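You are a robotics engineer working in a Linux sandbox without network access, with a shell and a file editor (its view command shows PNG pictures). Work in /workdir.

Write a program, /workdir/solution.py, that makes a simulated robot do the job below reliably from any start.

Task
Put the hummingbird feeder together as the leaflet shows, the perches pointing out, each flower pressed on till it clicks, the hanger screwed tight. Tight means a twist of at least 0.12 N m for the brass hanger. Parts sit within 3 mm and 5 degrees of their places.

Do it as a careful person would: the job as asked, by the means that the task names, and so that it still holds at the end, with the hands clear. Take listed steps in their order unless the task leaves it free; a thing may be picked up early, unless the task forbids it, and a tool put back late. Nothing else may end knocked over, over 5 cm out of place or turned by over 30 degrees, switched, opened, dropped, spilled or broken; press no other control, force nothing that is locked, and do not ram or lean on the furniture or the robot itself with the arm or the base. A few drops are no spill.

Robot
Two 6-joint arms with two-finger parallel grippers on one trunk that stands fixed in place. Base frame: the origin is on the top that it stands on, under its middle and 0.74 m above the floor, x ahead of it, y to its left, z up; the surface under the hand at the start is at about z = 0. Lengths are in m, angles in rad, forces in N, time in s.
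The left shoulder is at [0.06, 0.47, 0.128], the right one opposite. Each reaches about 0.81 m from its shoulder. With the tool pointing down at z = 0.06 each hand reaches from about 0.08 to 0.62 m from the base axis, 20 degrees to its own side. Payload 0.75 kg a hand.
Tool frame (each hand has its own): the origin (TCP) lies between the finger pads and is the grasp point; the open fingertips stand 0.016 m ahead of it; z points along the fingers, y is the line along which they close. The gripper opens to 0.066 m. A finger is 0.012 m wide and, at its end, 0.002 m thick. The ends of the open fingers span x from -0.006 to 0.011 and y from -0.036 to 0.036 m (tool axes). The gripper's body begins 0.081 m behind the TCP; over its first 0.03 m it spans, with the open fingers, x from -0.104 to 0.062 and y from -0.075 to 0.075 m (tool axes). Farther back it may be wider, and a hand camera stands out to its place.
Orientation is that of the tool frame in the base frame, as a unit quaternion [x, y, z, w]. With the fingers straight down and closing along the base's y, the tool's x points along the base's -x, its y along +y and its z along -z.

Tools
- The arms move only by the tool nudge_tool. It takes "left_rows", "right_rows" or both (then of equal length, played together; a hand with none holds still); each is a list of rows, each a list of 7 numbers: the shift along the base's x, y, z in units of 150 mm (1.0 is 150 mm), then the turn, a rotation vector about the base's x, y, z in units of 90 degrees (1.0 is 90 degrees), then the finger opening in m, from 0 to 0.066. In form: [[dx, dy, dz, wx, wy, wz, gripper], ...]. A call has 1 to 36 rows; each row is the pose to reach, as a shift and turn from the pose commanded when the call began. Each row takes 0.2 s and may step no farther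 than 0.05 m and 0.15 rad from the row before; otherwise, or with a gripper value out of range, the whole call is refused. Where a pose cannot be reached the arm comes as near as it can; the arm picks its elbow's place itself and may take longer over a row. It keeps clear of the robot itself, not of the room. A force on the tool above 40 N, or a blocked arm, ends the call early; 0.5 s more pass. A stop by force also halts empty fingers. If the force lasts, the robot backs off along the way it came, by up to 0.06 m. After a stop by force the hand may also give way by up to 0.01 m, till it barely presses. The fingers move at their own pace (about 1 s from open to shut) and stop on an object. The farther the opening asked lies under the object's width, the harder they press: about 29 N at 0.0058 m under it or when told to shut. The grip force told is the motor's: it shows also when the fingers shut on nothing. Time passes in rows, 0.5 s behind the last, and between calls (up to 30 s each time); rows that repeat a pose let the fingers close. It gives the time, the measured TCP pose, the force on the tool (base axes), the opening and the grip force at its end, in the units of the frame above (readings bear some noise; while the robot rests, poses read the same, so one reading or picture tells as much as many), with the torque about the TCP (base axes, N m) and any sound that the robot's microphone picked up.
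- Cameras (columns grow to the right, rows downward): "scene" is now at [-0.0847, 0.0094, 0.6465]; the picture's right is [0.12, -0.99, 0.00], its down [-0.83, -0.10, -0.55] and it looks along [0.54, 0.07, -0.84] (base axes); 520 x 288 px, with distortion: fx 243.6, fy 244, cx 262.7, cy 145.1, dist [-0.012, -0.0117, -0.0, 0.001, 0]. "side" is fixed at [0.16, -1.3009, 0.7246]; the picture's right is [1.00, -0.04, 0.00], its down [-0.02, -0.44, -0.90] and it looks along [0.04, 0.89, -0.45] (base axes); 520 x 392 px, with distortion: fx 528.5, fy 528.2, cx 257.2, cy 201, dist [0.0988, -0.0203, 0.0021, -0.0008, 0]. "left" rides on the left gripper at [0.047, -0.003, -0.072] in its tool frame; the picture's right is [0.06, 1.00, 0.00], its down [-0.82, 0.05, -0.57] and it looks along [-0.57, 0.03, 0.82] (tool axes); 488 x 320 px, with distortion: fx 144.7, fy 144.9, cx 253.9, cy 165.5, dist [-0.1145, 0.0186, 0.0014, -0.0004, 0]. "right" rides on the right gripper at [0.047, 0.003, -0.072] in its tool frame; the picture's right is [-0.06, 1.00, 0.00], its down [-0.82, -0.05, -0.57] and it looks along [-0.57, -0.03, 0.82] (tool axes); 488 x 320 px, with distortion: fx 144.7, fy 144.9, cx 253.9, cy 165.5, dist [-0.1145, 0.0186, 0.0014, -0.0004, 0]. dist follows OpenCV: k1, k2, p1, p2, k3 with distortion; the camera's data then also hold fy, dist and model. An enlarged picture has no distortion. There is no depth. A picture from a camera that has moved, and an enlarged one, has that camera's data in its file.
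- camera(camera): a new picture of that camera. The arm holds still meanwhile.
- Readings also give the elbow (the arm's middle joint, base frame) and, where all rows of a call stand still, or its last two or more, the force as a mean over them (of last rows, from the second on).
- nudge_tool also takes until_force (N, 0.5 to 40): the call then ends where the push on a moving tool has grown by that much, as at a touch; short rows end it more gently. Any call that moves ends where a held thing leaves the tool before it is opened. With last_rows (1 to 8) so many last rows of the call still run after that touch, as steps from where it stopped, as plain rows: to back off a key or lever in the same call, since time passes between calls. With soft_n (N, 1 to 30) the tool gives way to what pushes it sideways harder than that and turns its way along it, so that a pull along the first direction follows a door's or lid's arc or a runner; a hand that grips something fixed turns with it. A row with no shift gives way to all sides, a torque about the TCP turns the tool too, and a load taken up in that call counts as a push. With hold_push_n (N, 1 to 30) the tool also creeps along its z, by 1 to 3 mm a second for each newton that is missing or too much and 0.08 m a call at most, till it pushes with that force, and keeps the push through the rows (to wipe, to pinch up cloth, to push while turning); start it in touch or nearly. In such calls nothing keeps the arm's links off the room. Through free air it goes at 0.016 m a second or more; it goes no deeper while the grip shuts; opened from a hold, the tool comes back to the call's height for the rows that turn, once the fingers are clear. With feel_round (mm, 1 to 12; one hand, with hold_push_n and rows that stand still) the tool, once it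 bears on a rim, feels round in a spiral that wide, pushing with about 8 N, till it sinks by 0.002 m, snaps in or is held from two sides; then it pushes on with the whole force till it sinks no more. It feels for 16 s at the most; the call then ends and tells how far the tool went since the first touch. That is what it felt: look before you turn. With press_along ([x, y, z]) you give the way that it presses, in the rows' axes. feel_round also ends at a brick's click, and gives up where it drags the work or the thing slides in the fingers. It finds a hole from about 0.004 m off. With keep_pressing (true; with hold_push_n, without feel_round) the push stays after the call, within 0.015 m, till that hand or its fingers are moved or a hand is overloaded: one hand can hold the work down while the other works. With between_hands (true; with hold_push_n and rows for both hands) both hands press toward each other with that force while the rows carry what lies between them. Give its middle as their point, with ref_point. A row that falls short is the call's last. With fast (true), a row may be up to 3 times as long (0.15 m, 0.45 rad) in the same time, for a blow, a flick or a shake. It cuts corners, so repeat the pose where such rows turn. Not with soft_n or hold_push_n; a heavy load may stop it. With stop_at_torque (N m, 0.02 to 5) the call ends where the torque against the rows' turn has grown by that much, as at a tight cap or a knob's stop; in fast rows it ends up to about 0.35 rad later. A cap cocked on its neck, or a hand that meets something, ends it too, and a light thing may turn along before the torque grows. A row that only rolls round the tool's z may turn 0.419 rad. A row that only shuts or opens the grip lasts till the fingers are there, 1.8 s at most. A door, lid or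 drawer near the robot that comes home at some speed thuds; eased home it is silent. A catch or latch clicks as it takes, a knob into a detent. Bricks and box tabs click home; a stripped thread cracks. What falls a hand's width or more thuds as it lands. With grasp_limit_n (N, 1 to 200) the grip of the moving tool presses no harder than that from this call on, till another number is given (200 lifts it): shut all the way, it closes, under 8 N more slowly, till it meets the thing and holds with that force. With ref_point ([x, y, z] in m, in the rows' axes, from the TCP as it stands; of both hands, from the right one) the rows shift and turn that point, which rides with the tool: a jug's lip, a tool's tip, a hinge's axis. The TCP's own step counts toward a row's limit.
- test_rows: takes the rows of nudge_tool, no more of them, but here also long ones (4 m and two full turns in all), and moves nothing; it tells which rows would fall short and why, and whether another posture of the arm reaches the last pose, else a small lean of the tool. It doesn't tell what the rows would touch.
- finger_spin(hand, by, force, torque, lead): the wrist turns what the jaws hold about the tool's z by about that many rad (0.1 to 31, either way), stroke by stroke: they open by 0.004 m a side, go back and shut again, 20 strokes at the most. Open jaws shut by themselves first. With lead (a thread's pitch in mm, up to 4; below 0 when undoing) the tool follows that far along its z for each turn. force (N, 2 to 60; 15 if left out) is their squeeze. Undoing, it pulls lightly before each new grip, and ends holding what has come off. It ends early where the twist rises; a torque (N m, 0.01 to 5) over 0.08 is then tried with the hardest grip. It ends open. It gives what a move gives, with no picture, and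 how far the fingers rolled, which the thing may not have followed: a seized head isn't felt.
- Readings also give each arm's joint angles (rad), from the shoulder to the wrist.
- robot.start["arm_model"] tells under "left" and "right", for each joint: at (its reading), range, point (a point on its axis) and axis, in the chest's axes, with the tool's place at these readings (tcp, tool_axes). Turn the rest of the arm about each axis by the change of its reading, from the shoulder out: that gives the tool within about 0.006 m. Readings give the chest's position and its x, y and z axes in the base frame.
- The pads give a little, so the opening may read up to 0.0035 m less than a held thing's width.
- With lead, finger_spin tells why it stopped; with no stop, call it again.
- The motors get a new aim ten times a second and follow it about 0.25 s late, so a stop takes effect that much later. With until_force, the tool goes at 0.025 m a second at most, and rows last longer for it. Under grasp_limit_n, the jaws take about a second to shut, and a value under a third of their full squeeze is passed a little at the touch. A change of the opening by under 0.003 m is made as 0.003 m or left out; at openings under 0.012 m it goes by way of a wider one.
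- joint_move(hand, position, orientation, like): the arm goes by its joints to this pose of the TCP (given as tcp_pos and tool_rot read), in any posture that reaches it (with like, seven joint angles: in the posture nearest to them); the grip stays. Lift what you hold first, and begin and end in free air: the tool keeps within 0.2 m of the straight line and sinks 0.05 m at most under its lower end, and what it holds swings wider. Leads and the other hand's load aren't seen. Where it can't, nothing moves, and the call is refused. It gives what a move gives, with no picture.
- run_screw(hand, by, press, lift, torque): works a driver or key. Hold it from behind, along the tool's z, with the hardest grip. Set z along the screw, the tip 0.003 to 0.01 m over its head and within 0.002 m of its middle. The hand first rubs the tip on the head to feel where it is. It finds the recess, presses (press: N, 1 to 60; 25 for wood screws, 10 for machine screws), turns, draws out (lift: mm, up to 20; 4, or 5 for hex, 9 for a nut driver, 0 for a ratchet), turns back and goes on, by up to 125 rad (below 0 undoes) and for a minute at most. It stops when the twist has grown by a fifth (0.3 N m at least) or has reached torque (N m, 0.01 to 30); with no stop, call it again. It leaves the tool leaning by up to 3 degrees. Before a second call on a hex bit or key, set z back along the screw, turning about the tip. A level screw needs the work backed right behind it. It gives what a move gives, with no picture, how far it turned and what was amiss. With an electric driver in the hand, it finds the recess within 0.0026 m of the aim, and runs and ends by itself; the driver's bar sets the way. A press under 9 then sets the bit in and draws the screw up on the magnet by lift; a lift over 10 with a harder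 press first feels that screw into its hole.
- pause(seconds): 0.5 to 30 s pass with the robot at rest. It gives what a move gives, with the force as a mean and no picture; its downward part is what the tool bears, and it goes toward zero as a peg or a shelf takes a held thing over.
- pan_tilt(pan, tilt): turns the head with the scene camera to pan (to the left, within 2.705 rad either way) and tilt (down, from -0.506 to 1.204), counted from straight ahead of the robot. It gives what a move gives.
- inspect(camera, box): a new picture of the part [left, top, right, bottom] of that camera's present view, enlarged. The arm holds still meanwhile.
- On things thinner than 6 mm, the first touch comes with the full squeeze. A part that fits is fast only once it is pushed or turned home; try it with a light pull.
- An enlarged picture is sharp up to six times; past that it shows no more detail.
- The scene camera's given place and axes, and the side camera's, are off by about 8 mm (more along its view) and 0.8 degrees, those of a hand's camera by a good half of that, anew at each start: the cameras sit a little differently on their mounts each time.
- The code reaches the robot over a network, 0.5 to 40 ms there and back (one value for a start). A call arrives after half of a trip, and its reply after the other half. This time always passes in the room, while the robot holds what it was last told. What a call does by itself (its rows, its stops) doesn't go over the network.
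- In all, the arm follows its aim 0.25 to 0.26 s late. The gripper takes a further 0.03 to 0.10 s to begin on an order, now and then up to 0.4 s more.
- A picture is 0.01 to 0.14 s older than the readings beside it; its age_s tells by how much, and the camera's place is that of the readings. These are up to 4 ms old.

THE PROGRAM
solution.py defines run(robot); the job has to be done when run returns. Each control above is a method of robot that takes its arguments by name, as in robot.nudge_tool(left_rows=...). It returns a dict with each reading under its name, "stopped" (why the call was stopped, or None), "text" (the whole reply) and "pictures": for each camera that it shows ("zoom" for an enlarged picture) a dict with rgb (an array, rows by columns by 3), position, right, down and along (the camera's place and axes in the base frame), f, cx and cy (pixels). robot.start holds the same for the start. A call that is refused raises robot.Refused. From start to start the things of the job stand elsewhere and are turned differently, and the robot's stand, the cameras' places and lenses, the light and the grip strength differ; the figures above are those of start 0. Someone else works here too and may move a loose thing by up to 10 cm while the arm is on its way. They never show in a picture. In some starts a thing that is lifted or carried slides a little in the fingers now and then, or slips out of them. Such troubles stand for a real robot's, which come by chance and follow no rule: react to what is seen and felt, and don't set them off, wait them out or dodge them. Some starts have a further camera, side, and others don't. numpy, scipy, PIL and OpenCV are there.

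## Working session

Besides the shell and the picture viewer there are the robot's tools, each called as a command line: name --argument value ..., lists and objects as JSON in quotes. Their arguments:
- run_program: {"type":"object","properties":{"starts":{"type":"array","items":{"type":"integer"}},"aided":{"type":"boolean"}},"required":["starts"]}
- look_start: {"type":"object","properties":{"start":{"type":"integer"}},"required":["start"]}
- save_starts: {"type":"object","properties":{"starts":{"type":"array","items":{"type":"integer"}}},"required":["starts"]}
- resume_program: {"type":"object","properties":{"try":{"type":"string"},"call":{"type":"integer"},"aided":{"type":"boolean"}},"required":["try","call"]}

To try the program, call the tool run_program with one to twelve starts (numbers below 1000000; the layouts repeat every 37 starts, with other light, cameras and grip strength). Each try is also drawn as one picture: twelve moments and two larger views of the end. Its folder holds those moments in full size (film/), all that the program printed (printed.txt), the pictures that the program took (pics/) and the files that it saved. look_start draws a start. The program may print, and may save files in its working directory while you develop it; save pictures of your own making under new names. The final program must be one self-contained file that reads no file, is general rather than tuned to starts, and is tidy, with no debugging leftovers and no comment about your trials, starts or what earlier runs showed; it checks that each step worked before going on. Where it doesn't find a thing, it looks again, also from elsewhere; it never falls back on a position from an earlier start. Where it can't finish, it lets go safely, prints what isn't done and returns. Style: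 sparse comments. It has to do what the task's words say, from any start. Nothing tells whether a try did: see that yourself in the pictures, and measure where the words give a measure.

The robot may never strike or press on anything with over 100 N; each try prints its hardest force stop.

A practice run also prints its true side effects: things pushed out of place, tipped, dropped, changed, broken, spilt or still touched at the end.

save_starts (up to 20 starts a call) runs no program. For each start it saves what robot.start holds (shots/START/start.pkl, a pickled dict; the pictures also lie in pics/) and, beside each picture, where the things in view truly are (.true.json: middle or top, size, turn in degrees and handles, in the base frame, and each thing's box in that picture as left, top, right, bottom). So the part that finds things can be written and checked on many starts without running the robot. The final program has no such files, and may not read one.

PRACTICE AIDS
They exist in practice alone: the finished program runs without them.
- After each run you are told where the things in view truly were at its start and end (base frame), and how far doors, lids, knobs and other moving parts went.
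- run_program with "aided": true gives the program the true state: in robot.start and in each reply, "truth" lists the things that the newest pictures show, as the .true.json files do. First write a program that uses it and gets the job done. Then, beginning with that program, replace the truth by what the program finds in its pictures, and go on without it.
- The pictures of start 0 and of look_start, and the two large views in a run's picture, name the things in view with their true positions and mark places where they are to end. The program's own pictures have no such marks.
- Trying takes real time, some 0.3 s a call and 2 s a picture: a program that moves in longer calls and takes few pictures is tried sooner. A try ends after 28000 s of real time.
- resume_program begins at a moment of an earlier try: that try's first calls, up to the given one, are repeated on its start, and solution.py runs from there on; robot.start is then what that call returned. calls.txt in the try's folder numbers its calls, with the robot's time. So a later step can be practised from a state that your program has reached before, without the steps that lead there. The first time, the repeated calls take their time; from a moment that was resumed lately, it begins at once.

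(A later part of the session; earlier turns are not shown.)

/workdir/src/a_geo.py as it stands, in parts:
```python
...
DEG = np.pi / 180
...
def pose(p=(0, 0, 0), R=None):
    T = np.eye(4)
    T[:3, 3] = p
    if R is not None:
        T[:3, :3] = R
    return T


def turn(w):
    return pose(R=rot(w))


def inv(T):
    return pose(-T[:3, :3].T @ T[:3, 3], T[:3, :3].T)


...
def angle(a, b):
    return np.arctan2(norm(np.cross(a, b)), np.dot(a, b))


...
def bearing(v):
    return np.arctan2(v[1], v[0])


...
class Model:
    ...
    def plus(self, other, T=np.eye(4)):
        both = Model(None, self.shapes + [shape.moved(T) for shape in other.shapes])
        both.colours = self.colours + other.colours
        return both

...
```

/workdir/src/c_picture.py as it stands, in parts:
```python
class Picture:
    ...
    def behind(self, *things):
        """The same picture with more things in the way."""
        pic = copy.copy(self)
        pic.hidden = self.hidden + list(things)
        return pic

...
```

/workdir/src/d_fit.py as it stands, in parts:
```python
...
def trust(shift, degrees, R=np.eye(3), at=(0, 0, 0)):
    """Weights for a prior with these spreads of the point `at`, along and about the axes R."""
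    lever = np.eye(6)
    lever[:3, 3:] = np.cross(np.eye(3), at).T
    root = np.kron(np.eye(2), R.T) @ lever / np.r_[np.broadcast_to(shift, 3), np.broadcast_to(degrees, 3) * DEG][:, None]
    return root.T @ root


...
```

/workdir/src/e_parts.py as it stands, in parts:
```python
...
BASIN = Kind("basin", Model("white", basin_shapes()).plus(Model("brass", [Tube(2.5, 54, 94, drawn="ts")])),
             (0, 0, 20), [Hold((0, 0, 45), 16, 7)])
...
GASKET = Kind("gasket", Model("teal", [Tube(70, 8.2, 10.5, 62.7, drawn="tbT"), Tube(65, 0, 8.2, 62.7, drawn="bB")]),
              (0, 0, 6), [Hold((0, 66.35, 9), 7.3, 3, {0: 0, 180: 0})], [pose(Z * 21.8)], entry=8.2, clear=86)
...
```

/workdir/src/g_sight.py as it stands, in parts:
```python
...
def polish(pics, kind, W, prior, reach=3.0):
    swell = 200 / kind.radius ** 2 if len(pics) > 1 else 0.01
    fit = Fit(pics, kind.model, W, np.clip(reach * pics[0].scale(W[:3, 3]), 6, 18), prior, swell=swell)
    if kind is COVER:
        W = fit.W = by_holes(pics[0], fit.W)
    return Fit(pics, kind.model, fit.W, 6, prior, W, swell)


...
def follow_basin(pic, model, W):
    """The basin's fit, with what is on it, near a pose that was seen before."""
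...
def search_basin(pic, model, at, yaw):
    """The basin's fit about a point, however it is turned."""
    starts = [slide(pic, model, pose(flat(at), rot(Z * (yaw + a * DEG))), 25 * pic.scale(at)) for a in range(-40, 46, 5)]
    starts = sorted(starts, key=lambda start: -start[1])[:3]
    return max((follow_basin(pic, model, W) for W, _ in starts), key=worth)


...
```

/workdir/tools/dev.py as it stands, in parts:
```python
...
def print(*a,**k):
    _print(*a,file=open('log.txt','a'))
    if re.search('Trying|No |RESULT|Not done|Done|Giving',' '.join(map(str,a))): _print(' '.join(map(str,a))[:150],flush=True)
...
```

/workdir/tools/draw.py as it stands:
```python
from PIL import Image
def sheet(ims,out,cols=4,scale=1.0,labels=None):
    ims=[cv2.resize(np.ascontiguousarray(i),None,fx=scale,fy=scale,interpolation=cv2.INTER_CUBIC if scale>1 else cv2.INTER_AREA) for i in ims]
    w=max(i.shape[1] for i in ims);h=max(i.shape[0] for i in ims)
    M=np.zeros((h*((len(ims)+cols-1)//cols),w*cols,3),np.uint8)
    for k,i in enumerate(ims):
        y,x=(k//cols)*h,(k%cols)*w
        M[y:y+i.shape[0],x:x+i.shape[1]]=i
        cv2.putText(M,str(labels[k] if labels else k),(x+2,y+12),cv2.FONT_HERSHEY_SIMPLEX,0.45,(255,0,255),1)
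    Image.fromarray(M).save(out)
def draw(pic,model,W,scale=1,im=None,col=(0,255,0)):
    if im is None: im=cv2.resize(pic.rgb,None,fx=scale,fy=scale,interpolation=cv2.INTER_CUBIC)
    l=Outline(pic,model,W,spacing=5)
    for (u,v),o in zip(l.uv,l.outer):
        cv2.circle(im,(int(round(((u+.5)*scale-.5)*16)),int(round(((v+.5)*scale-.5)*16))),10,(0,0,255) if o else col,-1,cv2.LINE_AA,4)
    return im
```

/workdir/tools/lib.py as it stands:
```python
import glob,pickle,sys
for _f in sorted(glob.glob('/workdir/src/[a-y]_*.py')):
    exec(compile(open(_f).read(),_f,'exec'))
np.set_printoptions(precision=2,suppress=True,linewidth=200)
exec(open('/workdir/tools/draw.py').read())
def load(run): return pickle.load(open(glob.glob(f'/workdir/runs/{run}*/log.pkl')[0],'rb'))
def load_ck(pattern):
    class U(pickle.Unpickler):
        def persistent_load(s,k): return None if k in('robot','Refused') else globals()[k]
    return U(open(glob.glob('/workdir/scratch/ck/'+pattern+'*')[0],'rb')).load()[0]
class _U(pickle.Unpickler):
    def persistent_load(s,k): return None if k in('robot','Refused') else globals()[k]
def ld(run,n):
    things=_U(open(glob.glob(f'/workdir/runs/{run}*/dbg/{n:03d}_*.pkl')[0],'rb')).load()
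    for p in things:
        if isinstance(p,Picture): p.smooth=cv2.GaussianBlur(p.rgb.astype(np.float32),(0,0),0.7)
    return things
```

View /workdir/scratch/a.png

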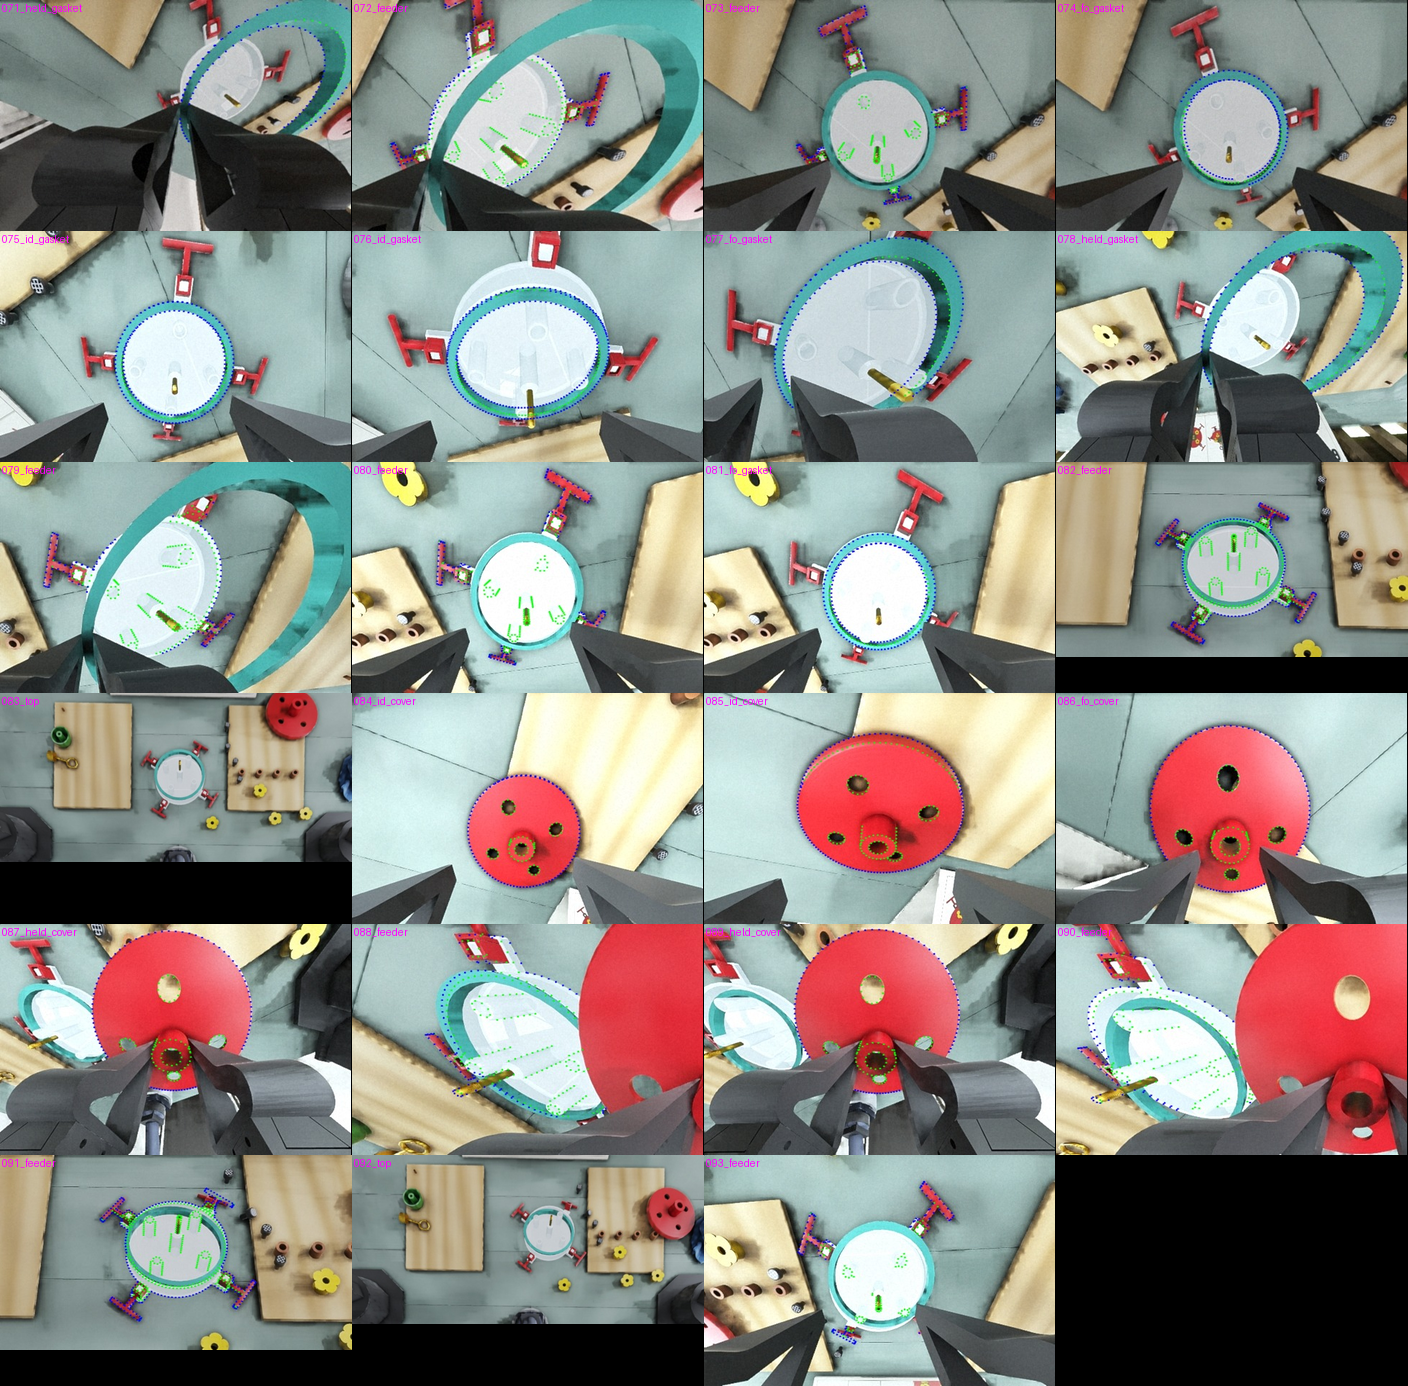

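```bash
cd /workdir && for r in 036_start2 036_start4 026_start1 026_start17 026_start2 026_start4 024_start0 024_start1 024_start2 024_start3; do echo $r; awk '/CHECKPOINT perch/{p=1} /CHECKPOINT cover/{p=0} p' runs/$r/log.txt | grep -E "  seat|  lower|vantage" | cut -c13-250; done; sed -n '370,378p' runs/036_start5/calls.txt | cut -c1-300; ls runs/036_start5/film; awk '/ 472\]|  472|  473|  474/' runs/036_start5/log.txt | head -0; grep -n -A6 "CHECKPOINT bee" runs/036_start5/log.txt | head -3
```

```text
036_start2
   vantage [ 0.  0. 86.] tilt 0 side 185 at [239.3 155.3  41.8]
   lower [-0.7 -1.  14.1] [ 0.6 -0.1 13. ] [ 0.1 -0.2 12.6] ![-0.5 -0.1  5.7]F3 ![-0.1 -0.3  3.3]F6
   seat ![-0.1 -0.3  3.2]F9 ![-0.1 -0.4  3.1]F14 ![-0.2 -0.4  3.1]F16 ![-0.2 -0.4  3. ]F25
   vantage [-102.7  -39.5   80. ] tilt 24 side -69 at [240.3  90.3  53.8]
   vantage [ 125.7 -142.5   80. ] tilt 24 side 221 at [238.9  80.9  53.1]
   vantage [-109.5  -10.5   80. ] tilt 24 side -85 at [242.9  85.8  42.9]
   vantage [-107.7  -22.3   80. ] tilt 24 side -78 at [242.9  86.8  42. ]
   vantage [ 100.  -161.6   80. ] tilt 23 side 212 at [243.   86.8  48.5]
   lower [ 1.3  0.8 17.1] [ 1.4  0.6 16. ] [ 0.8 -1.3 14.2] [ 0.7 -1.3 14.2] [ 0.1 -1.3 14.6] ![ 0.9 -0.3 13.2]F4 ![ 0.6 -0.3  7.9]F2
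   seat ![ 0.6 -0.1  3.5]F2 ![ 0.5 -0.   1.8]F7
036_start4
   vantage [ 0.  0. 86.] tilt 0 side 28 at [156.6  86.1  41.3]
   lower [-1.1  0.9 12.9] [-0.4 -0.2 11.7] ![-0.2  1.5  5.8]F5 ![-0.3 -1.2  2. ]F2
   seat ![-0.2 -1.5  1.9]F1 ![-0.1 -1.5  2. ]F16
   vantage [-82.  -73.3  80. ] tilt 0 side -48 at [188.4  31.3  55. ]
   lower [-1.2  2.  25.2] [-1.1  2.1 25.2] [-1.1  2.1 25.1] [-0.9  2.1 24.6] [-0.8  2.2 24.5] ![-0.9  2.5 22.2]F29 ![-0.8  2.7 22.3]F32 ![-0.6  3.  22.1]F19 [-0.4  3.  22.1] [-0.5  3.1 22.1] [-0.4  3.1 22.1] [-0.4  3.1 22.1] [-0.3  3.1 22
   vantage [-77.9 -77.7  80. ] tilt 1 side -45 at [178.3  42.1  54.1]
   lower [ 0.8 -1.6 11.8] [ 0.4 -2.9 14.3] [-0.2 -2.3 13.7] [ 0.5 -1.1 14.4] [ 1.1 -1.4 14.9] ![ 0.9 -0.7  7.5]F3 ![ 0.8 -1.1  5. ]F1
   seat ![ 0.7 -0.1  0.1]F6 ![ 0.7  0.5 -0.2]F9
026_start1
   vantage [ 0.  0. 86.] tilt 0 side 31 at [193.3 145.7  42.8]
   lower [-0.1  1.4  9.2] [ 0.7 -1.6 12.8] [ 0.1  0.  13.3] [-1.1  1.6  9. ] [-0.6  0.4 11.7] ![-0.2  0.4  5.9]F4 ![-0.1 -0.1  2.3]F3
   seat ![-0.1 -0.3  1.5]F3 ![-0.1 -0.1 -0.4]F12
   vantage [ 155.5 -109.2   82. ] tilt 12 side 235 at [228.5  89.9  53.4]
   lower [-0.9 -2.5 15.7] [-1.1 -2.  15.9] [ 0.2  0.1 16.7] ![ 0.2  0.2 10.3]F2 ![-0.4  0.3  5.3]F0
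   seat ![-0.6 -0.2  0.9]F2 ![-0.5 -0.1  0. ]F10
026_start17
   vantage [ 0.  0. 86.] tilt 0 side 54 at [198.7  46.6  42. ]
   lower [-2.   2.3 13.2] [ 1.4  2.7 12.4] [-0.1  0.2 12.5] ![-0.8  0.4  4.5]F2 ![-0.4 -0.1  2.7]F6
   seat ![-0.4 -0.1  2.7]F7 ![-0.4 -0.1  2.6]F14 ![-0.3  0.   2.6]F18 ![-0.2  0.2  2.6]F22
   vantage [-103.2 -159.5   82. ] tilt 12 side -33 at [248.   11.   50.3]
   lower [ 0.7 -1.5 25.3] [ 0.7 -1.3 25.3] [-1.6  2.5  5.9] [-0.7  2.3 10.3] [-0.3 -1.1 12. ] ![-0.2 -1.4  8. ]F-1 ![-0.4 -1.4  5.1]F0
   seat ![-0.8 -1.3  0.9]F12 ![-0.9 -1.3  0.8]F13
026_start2
   vantage [ 0.  0. 86.] tilt 0 side 189 at [232.1 156.5  41.8]
   lower [-1.3  1.6 10.5] [-0.9  0.6 11. ] [-0.1 -1.6 12.7] [ 0.4  1.3 12.2] [-1.7  0.4 10.9] ![-0.8 -0.9  5.7]F1 ![ 0.2 -0.9  4. ]F8
   seat ![ 0.1 -1.   4. ]F14 ![ 0.1 -0.9  4. ]F18 ![ 0.1 -0.8  4. ]F16 ![ 0.  -0.9  3.9]F22
   vantage [-102.3  -40.4   82. ] tilt 12 side -68 at [240.8  90.2  52.3]
   vantage [ 126.9 -141.4   82. ] tilt 12 side 42 at [238.8  87.7  50.1]
   lower [ 2.1 -3.7 16.3] [ 1.8 -2.  17.8] [ 1.6 -0.9 17.7] [ 1.3  0.3 16.7] [ 0.5  0.5 16.6] ![ 0.6 -0.4 10. ]F0 ![-0.4  0.6  9.4]F1
   seat ![-0.2  0.7  3.3]F4 ![-0.1  0.4  1.6]F10
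026_start4
   vantage [ 0.  0. 86.] tilt 1 side 176 at [225.8 109.1  40.8]
   lower [ 0.4 -0.2 13.7] [-0.2  0.6 11.3] [-0.3  0.6 11.1] [-0.3  0.6 11.2] [-0.1 -0.3 11.9] ![-0.   1.5  7.9]F2 ![0.3 0.6 5.6]F4 ![-0.   0.5 10.6]F-3 [ 0.8 -0.5 12.5] [-0.4  0.2 12. ] [-1.2  0.5 10.9] [-0.8  0.9 10.5] [ 0.2  0.4 11.8] !
   seat ![0.2 0.6 1.5]F2 ![ 0.2  0.4 -0.5]F8
   vantage [-77.  -78.5  82. ] tilt 1 side -44 at [219.2  44.1  52.3]
   vantage [-72.3 -82.9  82. ] tilt 1 side -41 at [208.3  56.6  51.7]
   lower [ 0.7 -2.6 16.8] [ 1.  -1.7 15.1] [ 0.5 -1.4 16. ] [ 0.8  1.3 16. ] [-0.2  0.9 20.4] ![-1.4 -0.8 11.9]F2 ![-1.5 -1.1  9.8]F0
   seat ![-1.5 -1.4  2.9]F2 ![-0.7  1.   2.5]F2 ![-1.   0.3  1.1]F9
024_start0
024_start1
024_start2
024_start3
370 460.7 s nudge_tool
371 461.4 s nudge_tool
372 463.7 s nudge_tool
373 464.4 s joint_move
374 466.4 s nudge_tool
375 472.0 s nudge_tool
376 473.0 s nudge_tool
377 473.8 s joint_move
378 474.7 s nudge_tool
00_0s.png
01_33s.png
02_69s.png
03_107s.png
04_152s.png
05_215s.png
06_335s.png
07_464s.png
08_606s.png
09_710s.png
10_832s.png
11_964s.pngawk: fatal: cannot open file `runs/024_start0/log.txt' for reading: No such file or directory
awk: fatal: cannot open file `runs/024_start1/log.txt' for reading: No such file or directory
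awk: fatal: cannot open file `runs/024_start2/log.txt' for reading: No such file or directory
awk: fatal: cannot open file `runs/024_start3/log.txt' for reading: No such file or directory
```

```bash
cd /workdir && cat > scratch/t.py <<'E'
exec(open('/workdir/tools/lib.py').read())
ims=[]
for n in (88,90,105,107):
    pic,basin,placed,at=ld('036_start5',n)
    model=BASIN.model
    for k,g in placed:
        if k is not GASKET: model=model.plus(k.model,g)
    p=pic.behind(*[(k.model,basin@g) for k,g in placed if k is GASKET])
    f=follow_basin(p,model,basin)
    print(n,f.score,f.share,f.W[:3,3],np.sqrt(np.diag(np.linalg.inv(f.weights+trust([8, 8, 4], [0.4, 0.4, 5])))))
    ims.append(draw(p,model,f.W,1.4))
sheet(ims,'scratch/a.png',2)
E
python3 scratch/t.py
```

```text
88 0.8117226729320162 0.2646048109965636 [254.33   3.27  -0.95] [0.07 0.21 0.19 0.   0.   0.  ]
90 0.8256009576024129 0.2857142857142857 [254.97   2.6    0.  ] [0.07 0.25 0.22 0.   0.   0.  ]
105 0.8618570241643388 0.23166023166023167 [177.32  21.54   0.67] [0.07 0.2  0.19 0.   0.   0.  ]
107 0.8722023523536767 0.14728682170542637 [178.11  21.21   0.38] [0.07 0.23 0.23 0.   0.   0.  ]
```

View /workdir/scratch/a.png

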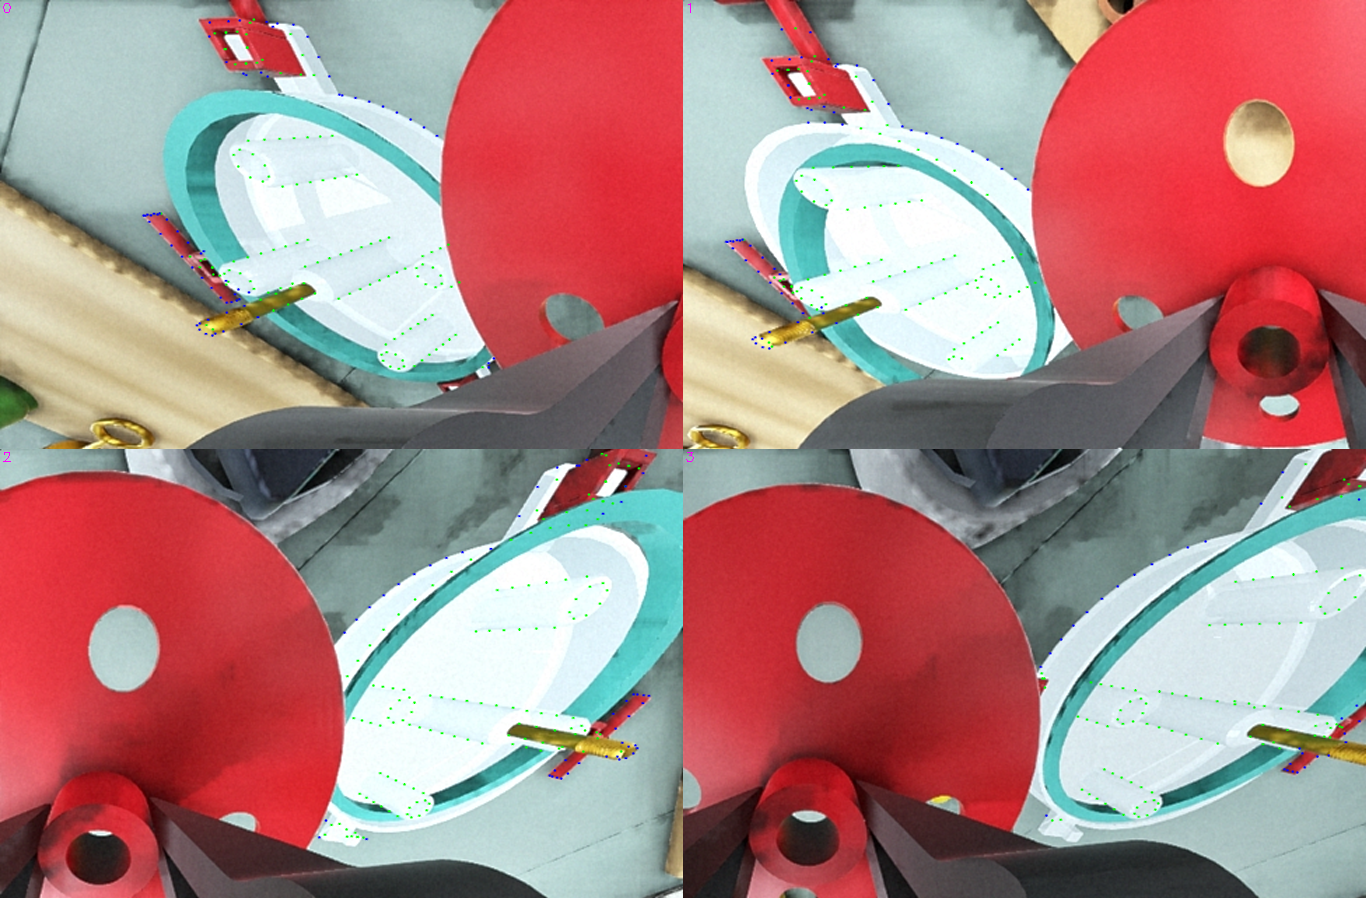

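```bash
cd /workdir && cat > scratch/t.py <<'E'
exec(open('/workdir/tools/lib.py').read())
ims=[]
def fmt(W): return '%s tilt %.1f@%.0f'%(W[:3,3],angle(W[:3,2],Z)/DEG,bearing(W[:,2])/DEG)
a=ld('036_start5',76); pics=a[:2]
_,basin,placed,_=ld('036_start5',73)
model=BASIN.model
for k,g in placed:
    if k is not GASKET: model=model.plus(k.model,g)
W=basin@pose(Z*24)
for pic in pics:
    b=follow_basin(pic.behind((GASKET.model,W)),model,basin); print('basin',fmt(b.W),b.score)
f=polish(pics,GASKET,W,trust(10,[8,8,1])); print('two',fmt(f.W),f.score,f.inner)
for pic in pics: ims.append(draw(pic,GASKET.model,f.W,1.4))
for n in (73,80,82,88):
    pic,basin,placed,at=ld('036_start5',n)
    if n==82: basin=search_basin(pic,model,at,bearing(basin[:,0])).W
    b=follow_basin(pic.behind((GASKET.model,basin@pose(Z*23))),model,basin)
    fs=[polish([pic],GASKET,b.W@pose(Z*24)@turn(w*DEG),trust(10,[8,8,1])) for w in (0*X,3*X,-3*X,3*Y,-3*Y)]
    f=max(fs,key=worth); print(n,'basin',fmt(b.W),b.score,'gasket',fmt(f.W),f.score,f.inner)
    ims.append(draw(pic,GASKET.model,f.W,1.4))
sheet(ims,'scratch/a.png',2)
E
python3 scratch/t.py
```

```text
basin [255.24   0.45  -0.69] tilt 0.2@49 0.8047720336319272
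basin [255.17   1.02  -0.79] tilt 0.4@106 0.8491134806729881
two [255.74   0.26  25.49] tilt 2.5@121 0.9608195702587379 0.72773343953857
73 basin [250.94   0.23  -1.5 ] tilt 0.5@-174 0.9107379712898014 gasket [251.21  -0.47  24.85] tilt 1.5@147 0.9993696731585441 0.9046264917279001
80 basin [255.45   0.09  -0.88] tilt 0.4@-8 0.9358579384535881 gasket [255.87   0.76  23.01] tilt 1.3@-41 0.9936792780582988 0.812383192665649
82 basin [256.63  -1.68   8.96] tilt 0.2@-135 0.9284218587632899 gasket [257.56  -0.79  30.97] tilt 1.0@175 0.990093378114448 0.8482131991498468
88 basin [254.28   3.07  -0.7 ] tilt 0.7@74 0.820289076946409 gasket [255.02   4.29  21.61] tilt 0.3@-12 0.8967124051658286 0.8440541713485484
```

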